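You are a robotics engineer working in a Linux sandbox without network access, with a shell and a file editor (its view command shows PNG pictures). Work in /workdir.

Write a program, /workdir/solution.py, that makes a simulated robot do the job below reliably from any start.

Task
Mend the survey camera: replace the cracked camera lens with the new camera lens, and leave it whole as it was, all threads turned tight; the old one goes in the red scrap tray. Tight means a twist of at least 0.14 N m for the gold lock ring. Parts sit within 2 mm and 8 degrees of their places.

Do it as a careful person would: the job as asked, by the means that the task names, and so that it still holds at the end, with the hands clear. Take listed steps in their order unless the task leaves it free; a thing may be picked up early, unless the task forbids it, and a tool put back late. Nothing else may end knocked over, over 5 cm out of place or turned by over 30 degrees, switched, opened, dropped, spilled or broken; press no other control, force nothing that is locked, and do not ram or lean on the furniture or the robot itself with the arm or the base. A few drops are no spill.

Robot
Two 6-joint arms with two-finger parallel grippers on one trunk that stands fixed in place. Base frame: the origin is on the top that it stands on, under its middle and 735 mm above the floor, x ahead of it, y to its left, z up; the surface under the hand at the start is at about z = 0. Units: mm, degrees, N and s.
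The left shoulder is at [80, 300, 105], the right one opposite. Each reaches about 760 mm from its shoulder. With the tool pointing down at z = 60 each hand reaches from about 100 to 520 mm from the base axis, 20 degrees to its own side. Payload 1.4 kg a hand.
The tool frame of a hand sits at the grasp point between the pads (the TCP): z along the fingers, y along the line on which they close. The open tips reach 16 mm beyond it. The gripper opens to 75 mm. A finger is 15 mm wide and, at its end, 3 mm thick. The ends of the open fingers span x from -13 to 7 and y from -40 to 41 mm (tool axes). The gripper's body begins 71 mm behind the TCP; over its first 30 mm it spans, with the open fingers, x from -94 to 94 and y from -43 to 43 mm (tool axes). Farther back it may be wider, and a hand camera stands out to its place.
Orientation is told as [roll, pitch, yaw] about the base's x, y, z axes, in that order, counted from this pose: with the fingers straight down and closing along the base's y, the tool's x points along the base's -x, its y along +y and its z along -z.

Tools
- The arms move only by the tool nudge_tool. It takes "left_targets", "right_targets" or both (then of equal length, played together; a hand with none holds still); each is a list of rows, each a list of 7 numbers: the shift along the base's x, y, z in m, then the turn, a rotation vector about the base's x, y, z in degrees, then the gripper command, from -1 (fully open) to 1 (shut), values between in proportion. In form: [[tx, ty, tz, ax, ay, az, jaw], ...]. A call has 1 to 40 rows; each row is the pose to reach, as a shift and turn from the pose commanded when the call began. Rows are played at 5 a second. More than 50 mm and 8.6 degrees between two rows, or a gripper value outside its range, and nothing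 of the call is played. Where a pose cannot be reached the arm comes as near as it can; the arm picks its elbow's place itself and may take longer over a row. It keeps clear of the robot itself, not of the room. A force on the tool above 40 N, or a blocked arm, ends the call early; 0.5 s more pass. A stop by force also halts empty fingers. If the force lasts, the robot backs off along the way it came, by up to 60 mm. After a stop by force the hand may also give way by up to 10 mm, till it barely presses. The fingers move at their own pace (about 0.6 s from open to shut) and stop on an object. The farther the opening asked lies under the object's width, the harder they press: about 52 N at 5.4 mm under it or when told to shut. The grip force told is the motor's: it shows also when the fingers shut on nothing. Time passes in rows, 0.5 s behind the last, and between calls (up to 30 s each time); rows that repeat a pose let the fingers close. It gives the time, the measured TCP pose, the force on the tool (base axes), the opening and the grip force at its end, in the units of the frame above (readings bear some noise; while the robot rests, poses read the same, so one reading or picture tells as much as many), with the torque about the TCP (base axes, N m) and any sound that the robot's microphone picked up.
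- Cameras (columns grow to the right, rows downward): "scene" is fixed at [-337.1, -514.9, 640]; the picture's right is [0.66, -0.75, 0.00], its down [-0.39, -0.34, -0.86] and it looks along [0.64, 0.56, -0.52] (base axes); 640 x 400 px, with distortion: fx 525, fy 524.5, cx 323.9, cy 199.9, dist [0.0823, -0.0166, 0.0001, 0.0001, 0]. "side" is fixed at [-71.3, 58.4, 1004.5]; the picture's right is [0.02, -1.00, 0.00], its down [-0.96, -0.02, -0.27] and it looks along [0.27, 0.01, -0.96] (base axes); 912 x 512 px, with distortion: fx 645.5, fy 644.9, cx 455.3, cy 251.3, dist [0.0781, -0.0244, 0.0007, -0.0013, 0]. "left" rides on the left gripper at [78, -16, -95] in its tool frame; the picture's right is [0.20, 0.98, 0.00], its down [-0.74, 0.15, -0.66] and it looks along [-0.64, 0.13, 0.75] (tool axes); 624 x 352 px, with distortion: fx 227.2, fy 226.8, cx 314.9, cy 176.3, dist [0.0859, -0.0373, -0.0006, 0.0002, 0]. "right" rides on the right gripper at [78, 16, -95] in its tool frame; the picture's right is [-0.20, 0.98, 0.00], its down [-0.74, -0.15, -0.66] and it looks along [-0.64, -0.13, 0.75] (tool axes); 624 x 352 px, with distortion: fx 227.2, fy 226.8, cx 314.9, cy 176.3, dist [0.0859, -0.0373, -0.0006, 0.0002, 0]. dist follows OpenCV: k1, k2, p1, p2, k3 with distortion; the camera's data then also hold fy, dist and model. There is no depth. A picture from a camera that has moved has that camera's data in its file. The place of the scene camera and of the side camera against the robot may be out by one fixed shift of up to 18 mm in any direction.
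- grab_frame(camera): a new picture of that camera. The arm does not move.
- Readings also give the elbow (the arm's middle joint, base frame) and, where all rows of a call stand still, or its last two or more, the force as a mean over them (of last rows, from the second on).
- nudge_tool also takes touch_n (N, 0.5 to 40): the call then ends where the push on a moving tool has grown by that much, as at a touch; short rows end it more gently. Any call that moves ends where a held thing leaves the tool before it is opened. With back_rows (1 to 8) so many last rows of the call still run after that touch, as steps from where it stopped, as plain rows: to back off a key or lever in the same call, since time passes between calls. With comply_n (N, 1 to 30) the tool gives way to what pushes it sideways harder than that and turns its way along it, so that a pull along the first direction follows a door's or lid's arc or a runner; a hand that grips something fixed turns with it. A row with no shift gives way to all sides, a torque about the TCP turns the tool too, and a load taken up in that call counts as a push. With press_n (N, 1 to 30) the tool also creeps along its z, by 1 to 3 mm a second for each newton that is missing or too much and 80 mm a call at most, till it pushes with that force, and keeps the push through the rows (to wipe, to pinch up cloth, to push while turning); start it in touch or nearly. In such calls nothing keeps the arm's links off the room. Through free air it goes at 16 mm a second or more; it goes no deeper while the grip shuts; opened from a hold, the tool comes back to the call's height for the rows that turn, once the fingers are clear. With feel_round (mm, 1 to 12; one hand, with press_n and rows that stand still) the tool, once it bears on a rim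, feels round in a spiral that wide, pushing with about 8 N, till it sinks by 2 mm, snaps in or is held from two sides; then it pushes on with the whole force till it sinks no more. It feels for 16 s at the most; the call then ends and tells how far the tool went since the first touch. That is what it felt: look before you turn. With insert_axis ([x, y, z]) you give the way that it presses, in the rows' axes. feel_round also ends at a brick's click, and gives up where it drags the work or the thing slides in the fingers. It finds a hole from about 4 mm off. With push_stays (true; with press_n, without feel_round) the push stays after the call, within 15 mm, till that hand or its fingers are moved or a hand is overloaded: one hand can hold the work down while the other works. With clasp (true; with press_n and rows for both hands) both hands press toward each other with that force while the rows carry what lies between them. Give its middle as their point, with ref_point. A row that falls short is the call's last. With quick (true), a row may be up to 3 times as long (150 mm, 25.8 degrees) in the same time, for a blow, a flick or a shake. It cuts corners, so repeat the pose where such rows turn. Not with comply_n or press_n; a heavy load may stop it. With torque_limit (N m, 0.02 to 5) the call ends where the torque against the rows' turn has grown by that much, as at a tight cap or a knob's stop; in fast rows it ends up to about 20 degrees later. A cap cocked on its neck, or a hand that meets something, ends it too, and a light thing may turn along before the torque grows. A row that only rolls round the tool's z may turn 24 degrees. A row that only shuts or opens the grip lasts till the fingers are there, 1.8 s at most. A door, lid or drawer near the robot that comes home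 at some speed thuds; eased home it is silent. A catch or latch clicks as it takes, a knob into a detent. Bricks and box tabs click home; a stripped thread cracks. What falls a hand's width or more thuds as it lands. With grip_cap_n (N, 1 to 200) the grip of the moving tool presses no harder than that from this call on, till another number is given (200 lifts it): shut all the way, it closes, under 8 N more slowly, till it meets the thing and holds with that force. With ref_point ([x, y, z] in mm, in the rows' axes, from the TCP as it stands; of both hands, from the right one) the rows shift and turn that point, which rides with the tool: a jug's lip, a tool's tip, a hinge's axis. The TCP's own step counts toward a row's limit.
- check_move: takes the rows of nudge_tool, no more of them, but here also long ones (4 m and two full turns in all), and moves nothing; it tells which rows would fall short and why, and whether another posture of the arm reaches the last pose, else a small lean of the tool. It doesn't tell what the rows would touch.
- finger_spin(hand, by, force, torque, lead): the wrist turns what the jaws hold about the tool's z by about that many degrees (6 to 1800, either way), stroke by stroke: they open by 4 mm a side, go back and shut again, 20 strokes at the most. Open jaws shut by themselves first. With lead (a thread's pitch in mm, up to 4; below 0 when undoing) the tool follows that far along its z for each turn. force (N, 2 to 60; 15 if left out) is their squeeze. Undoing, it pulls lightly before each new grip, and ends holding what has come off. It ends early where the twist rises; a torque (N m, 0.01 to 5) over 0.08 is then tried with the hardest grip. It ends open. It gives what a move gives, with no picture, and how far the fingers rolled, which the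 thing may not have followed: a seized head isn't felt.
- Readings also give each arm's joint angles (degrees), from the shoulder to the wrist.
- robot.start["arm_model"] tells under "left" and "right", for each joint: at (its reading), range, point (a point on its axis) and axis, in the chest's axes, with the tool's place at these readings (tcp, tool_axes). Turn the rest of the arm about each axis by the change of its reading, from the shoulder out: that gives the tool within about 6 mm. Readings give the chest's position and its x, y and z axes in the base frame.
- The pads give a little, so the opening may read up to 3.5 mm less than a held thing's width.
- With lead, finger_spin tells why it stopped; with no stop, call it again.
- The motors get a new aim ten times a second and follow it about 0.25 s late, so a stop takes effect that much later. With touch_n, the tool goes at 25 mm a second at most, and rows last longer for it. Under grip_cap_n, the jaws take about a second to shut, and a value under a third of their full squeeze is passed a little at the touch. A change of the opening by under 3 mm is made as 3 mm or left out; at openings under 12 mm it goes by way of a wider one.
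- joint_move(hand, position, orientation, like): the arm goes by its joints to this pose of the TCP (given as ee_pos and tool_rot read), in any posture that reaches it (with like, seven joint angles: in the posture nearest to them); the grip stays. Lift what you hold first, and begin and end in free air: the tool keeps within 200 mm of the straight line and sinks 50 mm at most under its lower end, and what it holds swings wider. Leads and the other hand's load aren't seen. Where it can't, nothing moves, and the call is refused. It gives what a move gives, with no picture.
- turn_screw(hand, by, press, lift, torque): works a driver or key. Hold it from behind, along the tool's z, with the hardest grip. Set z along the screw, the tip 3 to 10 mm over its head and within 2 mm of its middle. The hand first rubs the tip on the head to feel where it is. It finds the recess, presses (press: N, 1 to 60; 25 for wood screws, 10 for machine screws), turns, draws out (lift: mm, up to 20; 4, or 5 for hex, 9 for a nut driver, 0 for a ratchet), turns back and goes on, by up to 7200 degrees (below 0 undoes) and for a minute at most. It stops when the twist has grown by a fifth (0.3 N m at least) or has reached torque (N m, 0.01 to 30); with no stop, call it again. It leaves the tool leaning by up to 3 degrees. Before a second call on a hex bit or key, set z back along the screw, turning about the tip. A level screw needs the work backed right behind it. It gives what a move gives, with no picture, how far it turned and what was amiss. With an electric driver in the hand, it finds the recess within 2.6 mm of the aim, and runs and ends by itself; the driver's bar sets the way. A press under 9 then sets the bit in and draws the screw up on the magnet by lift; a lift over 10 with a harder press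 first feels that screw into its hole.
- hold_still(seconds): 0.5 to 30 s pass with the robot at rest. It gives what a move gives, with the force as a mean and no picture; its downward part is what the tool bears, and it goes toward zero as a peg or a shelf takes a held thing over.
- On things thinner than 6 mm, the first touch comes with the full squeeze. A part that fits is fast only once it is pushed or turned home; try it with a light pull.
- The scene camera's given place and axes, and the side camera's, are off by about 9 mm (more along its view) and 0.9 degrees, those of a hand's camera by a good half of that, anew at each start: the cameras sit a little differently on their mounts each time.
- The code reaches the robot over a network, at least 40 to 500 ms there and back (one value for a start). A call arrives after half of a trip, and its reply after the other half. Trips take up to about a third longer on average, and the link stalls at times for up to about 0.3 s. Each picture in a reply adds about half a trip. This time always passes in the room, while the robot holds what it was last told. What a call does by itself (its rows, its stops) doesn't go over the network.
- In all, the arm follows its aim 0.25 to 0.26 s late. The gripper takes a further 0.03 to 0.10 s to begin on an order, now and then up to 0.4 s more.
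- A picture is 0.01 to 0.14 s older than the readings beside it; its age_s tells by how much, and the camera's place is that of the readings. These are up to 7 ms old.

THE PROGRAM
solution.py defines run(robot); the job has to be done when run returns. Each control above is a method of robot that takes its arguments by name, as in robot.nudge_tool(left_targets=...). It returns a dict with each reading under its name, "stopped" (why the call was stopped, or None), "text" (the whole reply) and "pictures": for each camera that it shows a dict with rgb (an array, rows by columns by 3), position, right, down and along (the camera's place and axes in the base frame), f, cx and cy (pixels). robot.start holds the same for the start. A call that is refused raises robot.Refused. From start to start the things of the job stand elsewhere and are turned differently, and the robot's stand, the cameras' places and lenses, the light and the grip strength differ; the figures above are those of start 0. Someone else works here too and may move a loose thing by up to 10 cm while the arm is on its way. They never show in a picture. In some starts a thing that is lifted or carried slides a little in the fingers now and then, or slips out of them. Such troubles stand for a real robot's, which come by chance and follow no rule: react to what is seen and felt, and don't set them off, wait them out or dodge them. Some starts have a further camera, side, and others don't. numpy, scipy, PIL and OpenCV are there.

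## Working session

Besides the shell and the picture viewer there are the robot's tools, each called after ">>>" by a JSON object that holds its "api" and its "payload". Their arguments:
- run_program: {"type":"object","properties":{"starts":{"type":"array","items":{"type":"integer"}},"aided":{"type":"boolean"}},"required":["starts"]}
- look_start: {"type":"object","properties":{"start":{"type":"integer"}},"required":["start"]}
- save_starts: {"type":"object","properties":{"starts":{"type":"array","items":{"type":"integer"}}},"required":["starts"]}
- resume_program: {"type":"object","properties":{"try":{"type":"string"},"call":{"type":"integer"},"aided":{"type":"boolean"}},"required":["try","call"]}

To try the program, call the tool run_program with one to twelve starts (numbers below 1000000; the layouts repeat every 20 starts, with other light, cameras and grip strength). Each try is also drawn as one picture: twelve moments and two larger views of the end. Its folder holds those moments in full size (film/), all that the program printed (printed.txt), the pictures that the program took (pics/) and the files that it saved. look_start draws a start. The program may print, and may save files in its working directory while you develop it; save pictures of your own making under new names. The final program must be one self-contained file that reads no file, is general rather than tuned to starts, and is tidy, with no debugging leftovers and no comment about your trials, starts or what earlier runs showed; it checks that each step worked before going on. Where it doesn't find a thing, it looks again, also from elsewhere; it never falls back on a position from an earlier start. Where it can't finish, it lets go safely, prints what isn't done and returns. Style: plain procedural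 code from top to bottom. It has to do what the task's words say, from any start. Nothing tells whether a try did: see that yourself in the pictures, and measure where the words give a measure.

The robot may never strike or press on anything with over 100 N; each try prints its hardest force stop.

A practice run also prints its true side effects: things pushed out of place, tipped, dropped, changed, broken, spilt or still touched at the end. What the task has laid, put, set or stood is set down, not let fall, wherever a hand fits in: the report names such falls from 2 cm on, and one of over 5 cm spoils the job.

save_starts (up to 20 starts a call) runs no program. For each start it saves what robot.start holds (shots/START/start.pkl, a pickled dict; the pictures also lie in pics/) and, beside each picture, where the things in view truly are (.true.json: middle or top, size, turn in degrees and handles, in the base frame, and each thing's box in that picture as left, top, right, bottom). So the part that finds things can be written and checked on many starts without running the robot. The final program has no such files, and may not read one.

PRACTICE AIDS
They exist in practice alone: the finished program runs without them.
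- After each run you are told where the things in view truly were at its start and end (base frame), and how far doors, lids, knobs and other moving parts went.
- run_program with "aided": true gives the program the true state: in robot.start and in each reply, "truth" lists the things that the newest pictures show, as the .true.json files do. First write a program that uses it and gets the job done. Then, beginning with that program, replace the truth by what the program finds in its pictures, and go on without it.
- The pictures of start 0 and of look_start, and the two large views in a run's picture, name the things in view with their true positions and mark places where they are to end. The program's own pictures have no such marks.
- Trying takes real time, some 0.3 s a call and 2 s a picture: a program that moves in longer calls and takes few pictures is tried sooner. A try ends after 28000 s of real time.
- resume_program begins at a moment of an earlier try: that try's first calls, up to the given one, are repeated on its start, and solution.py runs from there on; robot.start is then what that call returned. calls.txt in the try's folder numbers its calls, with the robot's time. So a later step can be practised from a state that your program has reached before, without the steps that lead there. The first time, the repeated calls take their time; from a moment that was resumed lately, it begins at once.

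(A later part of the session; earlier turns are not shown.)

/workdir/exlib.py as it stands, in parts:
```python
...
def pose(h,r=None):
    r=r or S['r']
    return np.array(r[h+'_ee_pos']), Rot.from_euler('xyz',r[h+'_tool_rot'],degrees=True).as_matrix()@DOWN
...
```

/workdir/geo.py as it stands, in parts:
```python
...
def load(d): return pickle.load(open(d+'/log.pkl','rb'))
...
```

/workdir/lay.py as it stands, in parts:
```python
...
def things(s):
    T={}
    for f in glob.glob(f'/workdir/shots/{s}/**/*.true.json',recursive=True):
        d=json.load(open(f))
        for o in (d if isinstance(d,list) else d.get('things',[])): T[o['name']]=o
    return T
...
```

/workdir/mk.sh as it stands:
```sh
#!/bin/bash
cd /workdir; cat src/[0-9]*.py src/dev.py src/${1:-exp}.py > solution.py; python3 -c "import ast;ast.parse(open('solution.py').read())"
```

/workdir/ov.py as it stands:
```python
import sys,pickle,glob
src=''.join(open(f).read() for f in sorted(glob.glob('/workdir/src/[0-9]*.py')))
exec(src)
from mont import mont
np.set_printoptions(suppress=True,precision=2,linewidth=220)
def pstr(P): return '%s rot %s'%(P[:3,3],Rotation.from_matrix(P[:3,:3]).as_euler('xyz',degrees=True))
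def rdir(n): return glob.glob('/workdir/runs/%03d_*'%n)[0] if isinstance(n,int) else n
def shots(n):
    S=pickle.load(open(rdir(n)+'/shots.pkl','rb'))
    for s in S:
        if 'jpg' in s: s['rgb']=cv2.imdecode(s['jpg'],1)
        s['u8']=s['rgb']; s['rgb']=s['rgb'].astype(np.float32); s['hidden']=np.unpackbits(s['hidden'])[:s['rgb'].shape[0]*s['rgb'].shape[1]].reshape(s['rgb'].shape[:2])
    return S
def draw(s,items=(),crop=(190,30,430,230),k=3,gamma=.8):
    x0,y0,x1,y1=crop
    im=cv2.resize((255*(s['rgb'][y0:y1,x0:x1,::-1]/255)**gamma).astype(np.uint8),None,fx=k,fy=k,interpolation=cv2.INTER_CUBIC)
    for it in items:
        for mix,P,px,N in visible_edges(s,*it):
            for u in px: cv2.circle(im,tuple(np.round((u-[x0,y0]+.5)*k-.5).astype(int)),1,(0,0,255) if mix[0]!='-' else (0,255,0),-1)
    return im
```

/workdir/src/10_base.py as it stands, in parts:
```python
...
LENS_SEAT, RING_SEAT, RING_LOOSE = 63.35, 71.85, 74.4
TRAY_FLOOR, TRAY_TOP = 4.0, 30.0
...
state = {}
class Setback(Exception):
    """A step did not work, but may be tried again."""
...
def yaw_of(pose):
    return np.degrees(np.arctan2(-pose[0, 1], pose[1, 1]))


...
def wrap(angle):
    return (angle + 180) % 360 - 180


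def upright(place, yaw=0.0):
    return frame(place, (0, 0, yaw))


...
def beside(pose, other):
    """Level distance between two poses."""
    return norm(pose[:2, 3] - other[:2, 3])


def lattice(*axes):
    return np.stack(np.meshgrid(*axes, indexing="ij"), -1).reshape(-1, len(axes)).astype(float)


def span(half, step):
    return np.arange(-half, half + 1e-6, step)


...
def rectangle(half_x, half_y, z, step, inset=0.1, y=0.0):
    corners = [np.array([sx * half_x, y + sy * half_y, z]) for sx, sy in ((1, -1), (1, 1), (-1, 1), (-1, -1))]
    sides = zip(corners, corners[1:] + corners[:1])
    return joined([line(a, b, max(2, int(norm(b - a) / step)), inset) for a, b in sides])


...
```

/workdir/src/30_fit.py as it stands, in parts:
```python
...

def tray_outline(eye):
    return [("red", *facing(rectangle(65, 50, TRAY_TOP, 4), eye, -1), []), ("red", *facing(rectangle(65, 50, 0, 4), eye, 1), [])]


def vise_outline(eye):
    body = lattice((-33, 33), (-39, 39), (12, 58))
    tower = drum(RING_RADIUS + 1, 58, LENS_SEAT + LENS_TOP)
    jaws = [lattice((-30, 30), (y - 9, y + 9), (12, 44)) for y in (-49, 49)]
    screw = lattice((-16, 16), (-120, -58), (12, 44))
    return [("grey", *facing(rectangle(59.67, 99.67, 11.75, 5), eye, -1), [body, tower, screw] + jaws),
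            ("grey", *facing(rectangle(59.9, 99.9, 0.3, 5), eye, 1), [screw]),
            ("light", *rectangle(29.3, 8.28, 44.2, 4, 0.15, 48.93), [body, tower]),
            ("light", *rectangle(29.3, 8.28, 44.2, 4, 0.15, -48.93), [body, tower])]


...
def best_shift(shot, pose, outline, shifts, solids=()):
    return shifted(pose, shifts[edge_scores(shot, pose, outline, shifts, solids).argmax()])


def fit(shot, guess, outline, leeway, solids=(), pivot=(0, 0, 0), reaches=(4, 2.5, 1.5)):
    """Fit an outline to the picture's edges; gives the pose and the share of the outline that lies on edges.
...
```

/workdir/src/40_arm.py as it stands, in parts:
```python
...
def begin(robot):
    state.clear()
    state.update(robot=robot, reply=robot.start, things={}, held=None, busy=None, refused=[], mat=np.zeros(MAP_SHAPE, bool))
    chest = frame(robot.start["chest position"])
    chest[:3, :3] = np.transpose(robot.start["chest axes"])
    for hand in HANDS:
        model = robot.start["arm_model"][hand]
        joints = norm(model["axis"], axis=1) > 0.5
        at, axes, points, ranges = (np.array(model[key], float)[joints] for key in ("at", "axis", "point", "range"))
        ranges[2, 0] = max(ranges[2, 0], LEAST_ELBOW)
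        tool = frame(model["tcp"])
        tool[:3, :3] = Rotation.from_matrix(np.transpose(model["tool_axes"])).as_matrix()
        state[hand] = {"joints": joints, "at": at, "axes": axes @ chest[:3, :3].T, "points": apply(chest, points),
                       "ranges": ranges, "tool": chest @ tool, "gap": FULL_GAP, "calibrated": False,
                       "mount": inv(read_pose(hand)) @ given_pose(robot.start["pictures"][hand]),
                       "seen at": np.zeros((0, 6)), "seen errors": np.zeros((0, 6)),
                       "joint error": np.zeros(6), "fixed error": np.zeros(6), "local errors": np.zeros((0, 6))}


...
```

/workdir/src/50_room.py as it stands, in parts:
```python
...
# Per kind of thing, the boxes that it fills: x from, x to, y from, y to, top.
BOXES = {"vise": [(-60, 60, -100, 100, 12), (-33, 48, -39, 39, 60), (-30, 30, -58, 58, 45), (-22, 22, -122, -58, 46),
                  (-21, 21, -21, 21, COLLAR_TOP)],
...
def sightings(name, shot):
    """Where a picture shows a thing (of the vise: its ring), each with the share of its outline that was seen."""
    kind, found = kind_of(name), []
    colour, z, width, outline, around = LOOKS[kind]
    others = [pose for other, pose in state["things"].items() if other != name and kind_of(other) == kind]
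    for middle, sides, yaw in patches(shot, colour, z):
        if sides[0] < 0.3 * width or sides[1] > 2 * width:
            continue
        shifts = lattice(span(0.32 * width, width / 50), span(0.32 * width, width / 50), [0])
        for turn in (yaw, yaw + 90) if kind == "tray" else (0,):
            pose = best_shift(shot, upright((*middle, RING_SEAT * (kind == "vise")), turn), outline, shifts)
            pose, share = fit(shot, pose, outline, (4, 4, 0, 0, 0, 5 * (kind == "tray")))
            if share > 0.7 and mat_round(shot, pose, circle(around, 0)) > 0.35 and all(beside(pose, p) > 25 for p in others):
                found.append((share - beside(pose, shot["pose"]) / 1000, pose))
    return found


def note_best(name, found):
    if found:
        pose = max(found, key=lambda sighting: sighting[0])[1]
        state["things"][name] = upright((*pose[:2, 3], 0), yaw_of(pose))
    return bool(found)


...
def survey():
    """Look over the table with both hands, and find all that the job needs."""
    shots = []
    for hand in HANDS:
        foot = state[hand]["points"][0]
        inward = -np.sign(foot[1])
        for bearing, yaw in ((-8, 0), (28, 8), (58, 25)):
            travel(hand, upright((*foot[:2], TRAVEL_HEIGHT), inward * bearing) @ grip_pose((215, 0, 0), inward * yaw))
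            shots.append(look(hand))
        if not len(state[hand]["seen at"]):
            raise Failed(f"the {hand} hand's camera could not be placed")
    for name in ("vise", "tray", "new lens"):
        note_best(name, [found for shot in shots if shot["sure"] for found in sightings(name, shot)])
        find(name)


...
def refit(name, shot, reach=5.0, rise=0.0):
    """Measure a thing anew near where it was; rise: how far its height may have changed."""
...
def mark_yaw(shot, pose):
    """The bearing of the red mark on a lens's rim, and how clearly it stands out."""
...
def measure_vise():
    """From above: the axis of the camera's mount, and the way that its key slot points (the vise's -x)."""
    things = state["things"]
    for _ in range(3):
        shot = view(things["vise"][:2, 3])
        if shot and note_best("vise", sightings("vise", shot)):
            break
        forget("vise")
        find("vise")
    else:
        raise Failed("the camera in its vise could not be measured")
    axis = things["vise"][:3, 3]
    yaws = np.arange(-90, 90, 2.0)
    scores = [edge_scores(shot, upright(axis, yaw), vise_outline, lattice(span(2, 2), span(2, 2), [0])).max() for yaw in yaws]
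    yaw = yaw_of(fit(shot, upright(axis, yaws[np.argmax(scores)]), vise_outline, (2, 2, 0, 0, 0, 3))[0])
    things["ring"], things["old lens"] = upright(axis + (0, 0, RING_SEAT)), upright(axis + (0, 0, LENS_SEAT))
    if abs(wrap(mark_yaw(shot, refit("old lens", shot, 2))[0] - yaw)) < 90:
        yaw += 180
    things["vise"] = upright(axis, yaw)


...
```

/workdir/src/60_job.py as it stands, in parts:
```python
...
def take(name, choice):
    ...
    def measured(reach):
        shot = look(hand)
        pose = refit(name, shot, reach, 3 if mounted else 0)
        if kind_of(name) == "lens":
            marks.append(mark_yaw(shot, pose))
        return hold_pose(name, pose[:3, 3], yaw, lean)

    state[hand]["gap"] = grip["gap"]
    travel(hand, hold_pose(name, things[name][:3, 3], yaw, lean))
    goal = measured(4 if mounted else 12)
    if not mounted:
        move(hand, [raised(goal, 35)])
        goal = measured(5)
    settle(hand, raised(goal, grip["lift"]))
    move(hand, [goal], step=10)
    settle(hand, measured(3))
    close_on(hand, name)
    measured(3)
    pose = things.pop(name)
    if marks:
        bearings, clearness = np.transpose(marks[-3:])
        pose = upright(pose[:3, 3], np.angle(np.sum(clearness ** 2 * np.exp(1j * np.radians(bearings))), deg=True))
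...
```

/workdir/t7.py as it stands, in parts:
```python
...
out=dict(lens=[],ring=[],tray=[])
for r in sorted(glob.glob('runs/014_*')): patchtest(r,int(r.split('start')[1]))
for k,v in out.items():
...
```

View /workdir/v/a.png

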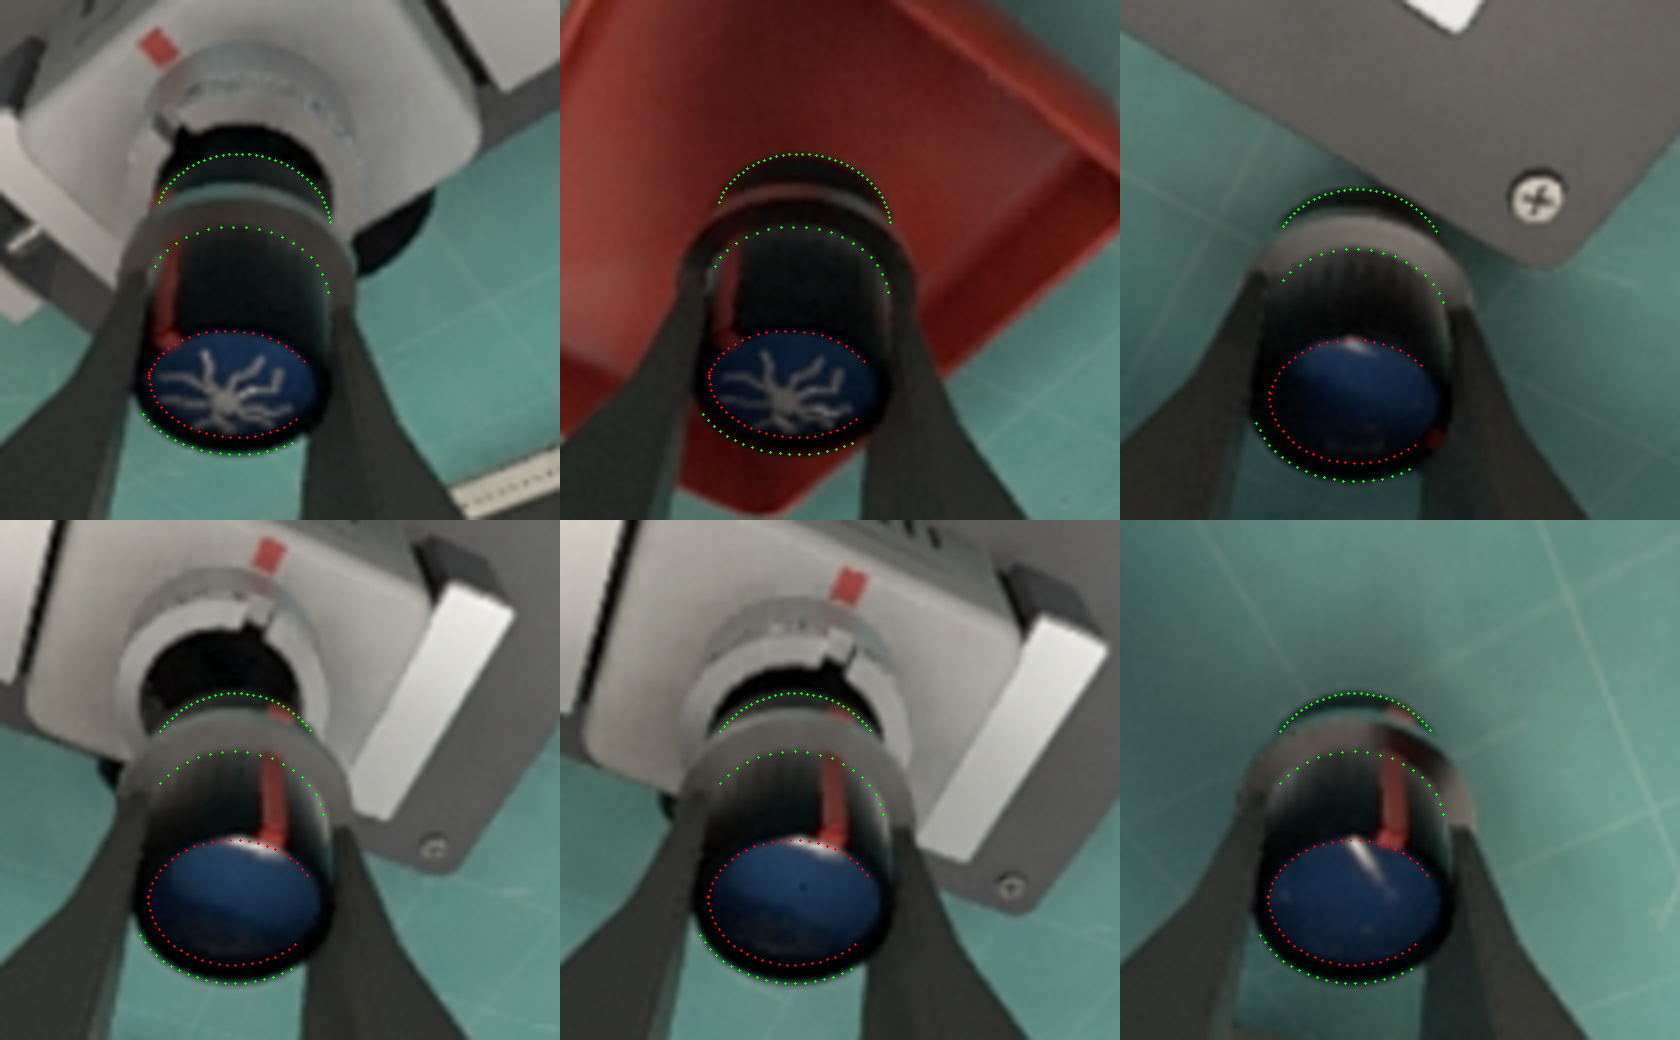

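View /workdir/v/b.png

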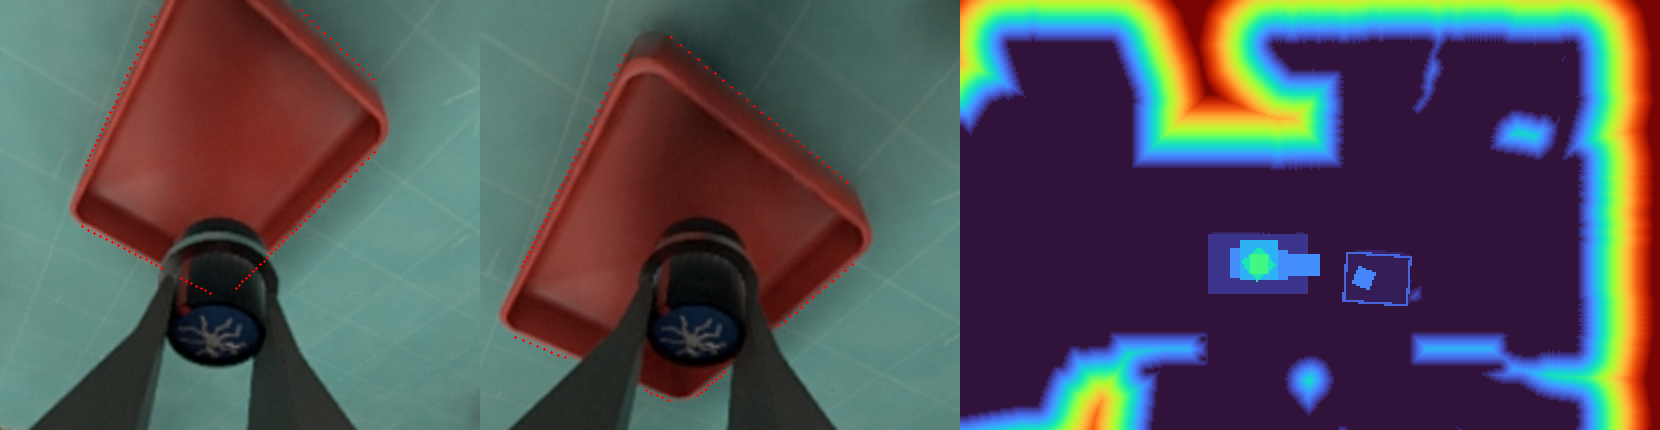

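```bash
cd /workdir && python3 - <<'E'
p='/workdir/src/30_fit.py'; s=open(p).read()
a=s.index('def tray_outline'); b=s.index('def vise_outline')
s=s[:a]+'''def tray_outline(eye):
    return [("red", *rectangle(64.8, 49.8, TRAY_TOP, 4), [])]


'''+s[b:]
open(p,'w').write(s)
p='/workdir/src/50_room.py'; s=open(p).read()
s=s.replace('''BOXES = {"vise":''','''BOXES = {"trunk": [(-100, 30, -35, 35, 400)],
         "vise":''')
s=s.replace('''                found.append((share - beside(pose, shot["pose"]) / 1000, pose))
''','''                yaw = mark_yaw(shot, pose)[0] if kind == "lens" else yaw_of(pose)
                found.append((share - beside(pose, shot["pose"]) / 1000, upright((*pose[:2, 3], 0), yaw)))
''')
s=s.replace('''        pose = max(found, key=lambda sighting: sighting[0])[1]
        state["things"][name] = upright((*pose[:2, 3], 0), yaw_of(pose))
''','''        state["things"][name] = max(found, key=lambda sighting: sighting[0])[1]
''')
s=s.replace('''    things["ring"], things["old lens"] = upright(axis + (0, 0, RING_SEAT)), upright(axis + (0, 0, LENS_SEAT))
    if abs(wrap(mark_yaw(shot, refit("old lens", shot, 2))[0] - yaw)) < 90:
        yaw += 180
    things["vise"] = upright(axis, yaw)
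''','''    if abs(wrap(mark_yaw(shot, upright(axis + (0, 0, LENS_SEAT)))[0] - yaw)) < 90:
        yaw += 180
    things["vise"] = upright(axis, yaw)
    things["ring"], things["old lens"] = upright(axis + (0, 0, RING_SEAT)), upright(axis + (0, 0, LENS_SEAT), yaw + 180)
''')
open(p,'w').write(s)
p='/workdir/src/40_arm.py'; s=open(p).read()
s=s.replace("things={}, held=None","things={\"trunk\": np.eye(4)}, held=None")
open(p,'w').write(s)
p='/workdir/src/60_job.py'; s=open(p).read()
s=s.replace('''    goal = measured(4 if mounted else 12)
''','''    goal = measured(4 if mounted else 12)
    if marks and abs(wrap(marks[0][0] - yaw_of(things[name]))) > 15:
        things[name] = upright(things[name][:3, 3], marks[0][0])
        raise Setback(f"the {name} is turned another way")
''')
open(p,'w').write(s)
E
cat > t9.py <<'E'
from ov import *
S=shots(15); st=pickle.load(open(rdir(15)+'/state.pkl','rb')); state.update(st)
for i in (3,4,5,25,26,27,28,29):
    s=S[i]; P=best_shift(s,upright((200,-135,0),86),tray_outline,lattice(span(10,1),span(10,1),[0])); P,sh=fit(s,P,tray_outline,(3,3,0,0,0,3)); print(i,pstr(P),sh,[(round(a,2),pstr(b)) for a,b in sightings('tray',s)])
for r in sorted(glob.glob('runs/014_*')):
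    S=shots(r); state['things']={}
    print(r,[[(round(a,2),*b[:2,3].astype(int).tolist(),int(wrap(yaw_of(b)))) for s in S for a,b in sightings(n,s)] for n in ('tray','new lens')])
E
python3 t9.py | cut -c1-330; ./mk.sh
```

```text
3 [ 190. -145.    0.] rot [ 0.  0. 86.] 0.0 []
4 [ 200.16 -134.8     0.  ] rot [ 0.    0.   85.93] 0.8333333333333334 [(np.float64(0.74), '[ 200.15 -134.82    0.  ] rot [ 0.    0.   85.93]')]
5 [ 200.03 -134.42    0.  ] rot [ 0.    0.   85.97] 1.0 [(np.float64(0.92), '[ 200.04 -134.41    0.  ] rot [ 0.    0.   85.97]')]
25 [ 199.99 -129.37    0.  ] rot [ 0.    0.   85.87] 0.6464646464646465 []
26 [ 199.93 -133.75    0.  ] rot [ 0.    0.   86.06] 0.8933333333333333 [(np.float64(0.77), '[ 199.93 -133.76    0.  ] rot [ 0.    0.   86.06]')]
27 [ 200.32 -129.44    0.  ] rot [ 0.    0.   85.94] 0.6413043478260869 [(np.float64(0.63), '[ 200.02 -133.77    0.  ] rot [ 0.    0.   85.99]')]
28 [ 200.25 -127.9     0.  ] rot [ 0.    0.   85.94] 0.782608695652174 [(np.float64(0.67), '[ 200.25 -127.91    0.  ] rot [ 0.    0.   85.93]')]
29 [ 200.06 -134.07    0.  ] rot [ 0.    0.   85.98] 0.8602150537634409 [(np.float64(0.75), '[ 200.05 -134.08    0.  ] rot [ 0.    0.   85.96]')]
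runs/014_start1 [[(np.float64(0.23), 256, -157, 84), (np.float64(0.35), 270, -168, 175), (np.float64(0.59), 255, -186, 85), (np.float64(0.71), 254, -195, 85), (np.float64(0.56), 255, -196, 85)], [(np.float64(0.88), 241, 196, -90), (np.float64(0.73), 241, 196, -90), (np.float64(0.75), 241, 196, -92)]]
runs/014_start11 [[(np.float64(0.28), 247, -87, 82), (np.float64(0.29), 263, -76, 170), (np.float64(0.72), 243, -132, 85), (np.float64(0.76), 243, -132, 85), (np.float64(0.7), 244, -132, 86)], [(np.float64(0.76), 261, 426, -167), (np.float64(0.75), 261, 426, 47)]]
runs/014_start12 [[(np.float64(0.68), 298, -84, 85), (np.float64(0.49), 299, -85, 85)], [(np.float64(0.86), 247, 207, -147), (np.float64(0.79), 246, 207, -147), (np.float64(0.78), 246, 207, -147)]]
runs/014_start13 [[(np.float64(0.81), 342, -232, 85), (np.float64(0.61), 341, -232, 86), (np.float64(0.63), 342, -238, 85)], [(np.float64(0.82), 291, 217, 74), (np.float64(0.61), 291, 217, 75), (np.float64(0.66), 291, 217, 75), (np.float64(0.75), 291, 217, 75)]]
runs/014_start2 [[(np.float64(0.57), 351, -236, 85)], [(np.float64(0.63), 364, 115, 160), (np.float64(0.63), 365, 114, -105), (np.float64(0.55), 364, 114, -108), (np.float64(0.6), 364, 114, -107)]]
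runs/014_start3 [[(np.float64(0.4), 255, -88, 85), (np.float64(0.81), 253, -133, 86), (np.float64(0.79), 253, -133, 85), (np.float64(0.69), 253, -133, 86)], [(np.float64(0.77), 114, 146, 110), (np.float64(0.7), 114, 146, 110), (np.float64(0.33), 114, 147, 112)]]
runs/014_start4 [[(np.float64(0.73), 295, -234, 85), (np.float64(0.82), 294, -234, 85), (np.float64(0.63), 295, -239, 85)], [(np.float64(0.73), 233, 47, -30), (np.float64(0.58), 233, 47, -30), (np.float64(0.5), 233, 48, -33)]]
runs/014_start5 [[(np.float64(0.82), 186, -249, 175), (np.float64(0.98), 202, -235, -93), (np.float64(0.95), 202, -235, 85), (np.float64(0.73), 186, -249, 175), (np.float64(0.77), 202, -236, 85), (np.float64(0.82), 202, -237, 85)], [(np.float64(0.81), 221, 157, 141), (np.float64(0.75), 221, 157, 139)]]
runs/014_start6 [[(np.float64(0.92), 251, -283, 85), (np.float64(0.85), 250, -283, 85), (np.float64(0.92), 251, -283, 86), (np.float64(0.93), 251, -283, 85)], [(np.float64(0.74), 318, 101, 17), (np.float64(0.57), 317, 101, 18), (np.float64(0.54), 318, 100, 18)]]
runs/014_start7 [[(np.float64(0.24), 194, -109, 85), (np.float64(0.84), 192, -136, 86), (np.float64(0.79), 193, -136, 86), (np.float64(0.7), 193, -136, 85)], [(np.float64(0.98), 198, 227, -164), (np.float64(0.94), 198, 227, -163), (np.float64(0.71), 198, 227, -162), (np.float64(0.69), 198, 227, -161)]]
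runs/014_start8 [[(np.float64(0.62), 355, -236, 85), (np.float64(0.61), 355, -237, 86), (np.float64(0.61), 355, -238, 86)], [(np.float64(0.9), 276, 196, -28), (np.float64(0.76), 276, 196, -27), (np.float64(0.73), 276, 196, -29), (np.float64(0.74), 276, 196, -29)]]
runs/014_start9 [[(np.float64(0.32), 189, -177, 85), (np.float64(0.92), 189, -182, 86), (np.float64(0.85), 189, -182, 86), (np.float64(0.79), 191, -182, 86)], [(np.float64(0.75), 255, 280, 26), (np.float64(0.81), 255, 280, 25), (np.float64(0.83), 255, 280, 24), (np.float64(0.91), 255, 280, 24)]]
```

```bash
cd /workdir; ls; wc -l src/*.py; cat mk.sh; cat src/10_base.py src/20_cam.py
```

```text
edg.py
exlib.py
fingba.py
fixba.py
geo.py
gp.py
grid.py
kin.py
lay.py
mk.sh
mont.py
ms003.pkl
old
ov.py
par.py
pics
runs
shots
solution.py
src
start0
t1.py
t2.py
t3.py
t4.py
t5.py
t6.py
t7.py
t8.py
t9.py
v
  145 src/10_base.py
  164 src/20_cam.py
  164 src/30_fit.py
  226 src/40_arm.py
  254 src/50_room.py
  369 src/60_job.py
   83 src/dev.py
    1 src/exp.py
 1406 total
#!/bin/bash
cd /workdir; cat src/[0-9]*.py src/dev.py src/${1:-exp}.py > solution.py; python3 -c "import ast;ast.parse(open('solution.py').read())"
import cv2
import numpy as np
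from numpy.linalg import inv, norm
from scipy.optimize import least_squares, minimize
from scipy.spatial.transform import Rotation

HANDS = ("left", "right")
DOWN = np.diag([-1.0, 1.0, -1.0, 1.0])
FULL_GAP = 75.0
GRID = 50.0
TRAVEL_HEIGHT = 140.0
LEAST_ELBOW = 32.0
YAWS, LEANS = np.arange(0, 360, 10), np.array([0, 8, 16, 24])

LENS_TOP, LENS_RADIUS, GLASS_RADIUS = 38.1, 14.6, 12.3
FLANGE_Z, FLANGE_RADIUS, SPIGOT_RADIUS = 18.0, 19.5, 15.3
RING_TOP, RING_RADIUS, BORE_RADIUS = 14.2, 24.5, 15.4
COLLAR_TOP, COLLAR_BORE, COLLAR_RADIUS = 78.0, 16.1, 21.0
LENS_SEAT, RING_SEAT, RING_LOOSE = 63.35, 71.85, 74.4
TRAY_FLOOR, TRAY_TOP = 4.0, 30.0
THREAD_ANGLE, TIGHT = 1100.0, 0.25

state = {}


class Setback(Exception):
    """A step did not work, but may be tried again."""


class Stuck(Exception):
    """A thing that should lift freely is still held fast."""


class Failed(Exception):
    """A step did not work and could not be put right."""


# ---------------------------------------------------------------- geometry

def frame(place=(0, 0, 0), turn=(0, 0, 0)):
    """4 x 4 pose from a place (mm) and a rotation vector (degrees)."""
    pose = np.eye(4)
    pose[:3, :3] = cv2.Rodrigues(np.radians(np.array(turn, float)))[0]
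    pose[:3, 3] = place
    return pose


def turn_of(pose):
    return Rotation.from_matrix(pose[:3, :3]).as_rotvec(degrees=True)


def yaw_of(pose):
    return np.degrees(np.arctan2(-pose[0, 1], pose[1, 1]))


def tilt_of(pose):
    return np.degrees(np.arccos(np.clip(pose[2, 2], -1, 1)))


def wrap(angle):
    return (angle + 180) % 360 - 180


def upright(place, yaw=0.0):
    return frame(place, (0, 0, yaw))


def shifted(pose, shift):
    return frame(shift) @ pose


def raised(pose, height):
    return shifted(pose, (0, 0, height))


def turned(pose, turn, about):
    """The pose, turned in the room's axes about a point."""
    return frame(about, turn) @ frame(-np.asarray(about)) @ pose


def apply(pose, points):
    return np.asarray(points, float) @ pose[:3, :3].T + pose[:3, 3]


def twists(poses, others):
    """Shift and turn (room axes) that lead from each of the others to each of the poses."""
    poses, others = np.reshape(poses, (-1, 4, 4)), np.reshape(others, (-1, 4, 4))
    turns = Rotation.from_matrix(poses[:, :3, :3] @ others[:, :3, :3].transpose(0, 2, 1))
    return np.c_[poses[:, :3, 3] - others[:, :3, 3], turns.as_rotvec(degrees=True)]


def twisted(poses, changes):
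    """The poses, each shifted and turned about its own origin."""
    poses = np.broadcast_to(poses, (len(changes), 4, 4)).copy()
    poses[:, :3, :3] = Rotation.from_rotvec(changes[:, 3:], degrees=True).as_matrix() @ poses[:, :3, :3]
    poses[:, :3, 3] += changes[:, :3]
    return poses


def apart(pose, other):
    """Distance and angle between two poses."""
    twist = twists(pose, other)[0]
    return norm(twist[:3]), norm(twist[3:])


def beside(pose, other):
    """Level distance between two poses."""
    return norm(pose[:2, 3] - other[:2, 3])


def lattice(*axes):
    return np.stack(np.meshgrid(*axes, indexing="ij"), -1).reshape(-1, len(axes)).astype(float)


def span(half, step):
    return np.arange(-half, half + 1e-6, step)


def circle(radius, z, count=48):
    """Points and tangents of a level circle, counter-clockwise."""
    angle = np.arange(count) * 2 * np.pi / count
    cos, sin = np.cos(angle), np.sin(angle)
    return np.c_[radius * cos, radius * sin, np.full(count, z)], np.c_[-sin, cos, 0 * cos]


def line(start, end, count, inset=0.1):
    """Points and tangents of a straight edge, without its very ends."""
    start, end = np.array(start, float), np.array(end, float)
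    along = np.linspace(inset, 1 - inset, count)[:, None]
    return start + along * (end - start), np.tile((end - start) / norm(end - start), (count, 1))


def joined(edges):
    return np.vstack([e[0] for e in edges]), np.vstack([e[1] for e in edges])


def rectangle(half_x, half_y, z, step, inset=0.1, y=0.0):
    corners = [np.array([sx * half_x, y + sy * half_y, z]) for sx, sy in ((1, -1), (1, 1), (-1, 1), (-1, -1))]
    sides = zip(corners, corners[1:] + corners[:1])
    return joined([line(a, b, max(2, int(norm(b - a) / step)), inset) for a, b in sides])


def drum(radius, low, high):
    return np.vstack([circle(radius, low, 24)[0], circle(radius, high, 24)[0]])


# ---------------------------------------------------------------- pictures

MIXES = {"light": (0.34, 0.33, 0.33), "grey": (1, -0.6, -0.4), "gold": (0.7, 0.3, -1),
         "blue": (-0.5, -0.5, 1), "red": (1, -0.8, -0.2)}


def given_pose(picture):
    pose = frame(picture["position"])
    axes = np.c_[picture["right"], picture["down"], picture["along"]]
    pose[:3, :3] = Rotation.from_matrix(axes).as_matrix()
    return pose


def make_shot(picture, pose):
    """A picture together with its camera's pose and a mask of what the hand hides."""
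    rgb = np.asarray(picture["rgb"], np.float32)
    return {"rgb": rgb, "pose": pose, "hidden": np.zeros(rgb.shape[:2], np.uint8),
            "focal": np.array([picture["f"], picture.get("fy", picture["f"])]),
            "centre": np.array([picture["cx"], picture["cy"]]),
            "dist": np.array(picture.get("dist", np.zeros(5)), float)}


def channel(shot, name):
    """One mix of the colours; a leading minus gives its negative."""
    if name not in shot:
        mix = np.float32(MIXES[name.lstrip("-")]) * (-1 if name[0] == "-" else 1)
        shot[name] = cv2.GaussianBlur(shot["rgb"] @ mix, (0, 0), 0.6)
    return shot[name]


def project(shot, points):
    seen = (points - shot["pose"][:3, 3]) @ shot["pose"][:3, :3]
    depth = np.maximum(seen[..., 2], 1.0)
    x, y = seen[..., 0] / depth, seen[..., 1] / depth
    k1, k2, p1, p2, k3 = shot["dist"]
    r2 = np.minimum(x * x + y * y, 2.6)
    gain = 1 + r2 * (k1 + r2 * (k2 + r2 * k3))
    bent = np.stack([x * gain + 2 * p1 * x * y + p2 * (r2 + 2 * x * x),
                     y * gain + 2 * p2 * x * y + p1 * (r2 + 2 * y * y)], -1)
    return np.clip(bent * shot["focal"] + shot["centre"], -9999, 9999)


def rays(shot, pixels):
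    """Viewing directions of pixels, in the camera's axes."""
    flat = ((pixels - shot["centre"]) / shot["focal"]).reshape(-1, 1, 2)
    flat = cv2.undistortPointsIter(flat, np.eye(3), shot["dist"], None, None, (cv2.TERM_CRITERIA_COUNT, 20, 0))
    return np.c_[flat.reshape(-1, 2), np.ones(len(flat))]


def on_level(pose, directions, z=0.0):
    """Where rays from a camera at this pose meet a level plane."""
    ways = directions @ pose[:3, :3].T
    return pose[:2, 3] + ways[:, :2] * ((z - pose[2, 3]) / np.minimum(ways[:, 2], -1e-3))[:, None]


def sample(image, pixels, outside=0.0):
    """The image's values at pixels, given as an array of any shape."""
    flat = pixels.reshape(-1, 2).astype(np.float32)
    table = np.resize(flat, (len(flat) // 1024 + 1, 1024, 2))
    values = cv2.remap(image, table, None, cv2.INTER_LINEAR, borderMode=cv2.BORDER_CONSTANT, borderValue=outside)
    return values.reshape(-1)[:len(flat)].reshape(pixels.shape[:-1])


def covered(shot, solids, grow=2):
    """Mask of what the hand and these convex solids (point sets) hide."""
    mask = shot["hidden"].copy()
    for solid in solids:
        hull = cv2.convexHull(np.round(project(shot, solid)).astype(np.int32))
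        cv2.fillConvexPoly(mask, hull, 1)
        cv2.polylines(mask, [hull], True, 1, 2 * grow)
    return mask


# ---------------------------------------------------------------- the mat's grid

def mat_pixels(shot):
    red, green, blue = cv2.split(cv2.GaussianBlur(shot["rgb"], (0, 0), 1.0))
    return (green - red > 0.17 * green) & (blue - red > 0.08 * green) & (blue < 1.35 * green) & (green > 45)


def bare(shot, points):
    """Whether the picture shows bare mat at each of these points."""
    if "bare" not in shot:
        mat = (mat_pixels(shot) & (shot["hidden"] == 0)).astype(np.uint8)
        shot["bare"] = cv2.morphologyEx(cv2.medianBlur(mat, 5), cv2.MORPH_OPEN, np.ones((5, 5), np.uint8))
    return sample(shot["bare"], project(shot, points)) > 0


def grid_marks(shot):
    """Pixels on thin bright lines of the mat, with their normals and strengths."""
    smooth = cv2.GaussianBlur(np.log(shot["rgb"] @ np.float32([0.5, 0.35, 0.15]) + 10), (0, 0), 1.1)
    gx, gy, xx, yy, xy = (cv2.Sobel(smooth, -1, a, b) / scale
                          for a, b, scale in ((1, 0, 8), (0, 1, 8), (2, 0, 4), (0, 2, 4), (1, 1, 4)))
    root = np.sqrt((xx - yy) ** 2 / 4 + xy ** 2)
    across, along = (xx + yy) / 2 - root, (xx + yy) / 2 + root
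    angle = 0.5 * np.arctan2(2 * xy, xx - yy) + np.pi / 2
    crest = -(gx * np.cos(angle) + gy * np.sin(angle)) / np.minimum(across, -1e-9)
    strength = -across - np.abs(along)
    mat = (mat_pixels(shot) & (shot["hidden"] == 0)).astype(np.uint8)
    mat = cv2.erode(mat, np.ones((7, 7), np.uint8), borderValue=0)
    rows, cols = np.nonzero((mat > 0) & (np.abs(crest) < 0.6) & (strength > 0))
    best = np.argsort(-strength[rows, cols])[:int(np.clip(mat.sum() // 22, 1, 5000))]
    rows, cols = rows[best], cols[best]
    normals = np.c_[np.cos(angle[rows, cols]), np.sin(angle[rows, cols])]
    return np.c_[cols, rows] + normals * crest[rows, cols, None], normals, strength[rows, cols]


def pose_from_grid(shot, pivot):
    """The camera's true pose, read off the mat's grid near the expected one; None if the grid does not tell."""
    guess = shot["pose"]
    pixels, normals, strength = grid_marks(shot)
    if len(pixels) < 300:
        return None
    marks, aside = rays(shot, pixels), rays(shot, pixels + normals)
    spots = on_level(guess, marks)
    way = on_level(guess, rays(shot, pixels + normals[:, ::-1] * [-1, 1])) - spots
    angle = np.arctan2(way[:, 1], way[:, 0])
    keep = (np.abs(np.sin(2 * angle)) < 0.6) & (norm(spots - guess[:2, 3], axis=1) < 2.2 * guess[2, 3] + 40)
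    axis = (np.abs(np.cos(angle)) > 0.707).astype(int)[keep]
    if min(np.sum(axis == 0), np.sum(axis == 1)) < 80:
        return None
    marks, aside, index = marks[keep], aside[keep], np.arange(len(axis))
    weight = np.minimum(strength[keep], np.percentile(strength[keep], 85)) ** 1.5
    weight /= weight.sum()

    def varied(pose, shift, turn):
        return shifted(turned(pose, turn, pivot), shift)

    def phases(x):
        waves = weight * np.exp(2j * np.pi / GRID * on_level(varied(guess, (0, 0, x[3]), x[:3]), marks)[index, axis])
        return np.array([waves[axis == 0].sum(), waves[axis == 1].sum()])

    def disorder(x):
        return -np.abs(phases(x)).sum() + (x[3] / 150) ** 2

    best = None
    for first in [(0, 0, 0, 0)] + [(a, b, c, 0) for a in (-3, 3) for b in (-3, 3) for c in (-3, 3)]:
        simplex = first + np.vstack([np.zeros(4), np.diag([1.2, 1.2, 1.2, 5])])
        found = minimize(disorder, first, method="Nelder-Mead",
                         options={"initial_simplex": simplex, "xatol": 0.05, "fatol": 1e-3})
        if best is None or found.fun < best.fun:
            best = found
        if best.fun < -0.8:
            break
    phase = np.angle(phases(best.x)) * GRID / (2 * np.pi)
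    origin = state.get("grid origin", phase)
    pose = varied(guess, (*((origin - phase + GRID / 2) % GRID - GRID / 2), best.x[3]), best.x[:3])
    for scale in (1.5, 0.7, 0.4):
        spots = on_level(pose, marks)[index, axis]
        lines = np.round((spots - origin[axis]) / GRID) * GRID + origin[axis]
        pixel = np.abs(on_level(pose, aside)[index, axis] - spots) + 1e-6
        near = np.abs(spots - lines) < 4 * scale * pixel
        if min(np.sum(near & (axis == 0)), np.sum(near & (axis == 1))) < 50:
            return None
        found = least_squares(lambda x: ((on_level(varied(pose, x[:3], x[3:]), marks)[index, axis] - lines) / pixel)[near],
                              np.zeros(6), loss="cauchy", f_scale=scale)
        pose = varied(pose, found.x[:3], found.x[3:])
    spread = np.sqrt(np.diag(inv(found.jac.T @ found.jac + 1e-9 * np.eye(6))))
    if weight[near].sum() < 0.5 or spread[:3].max() > 1.0 or norm(turn_of(pose @ inv(guess))) > 12:
        return None
    state["grid origin"] = origin
    return pose
```

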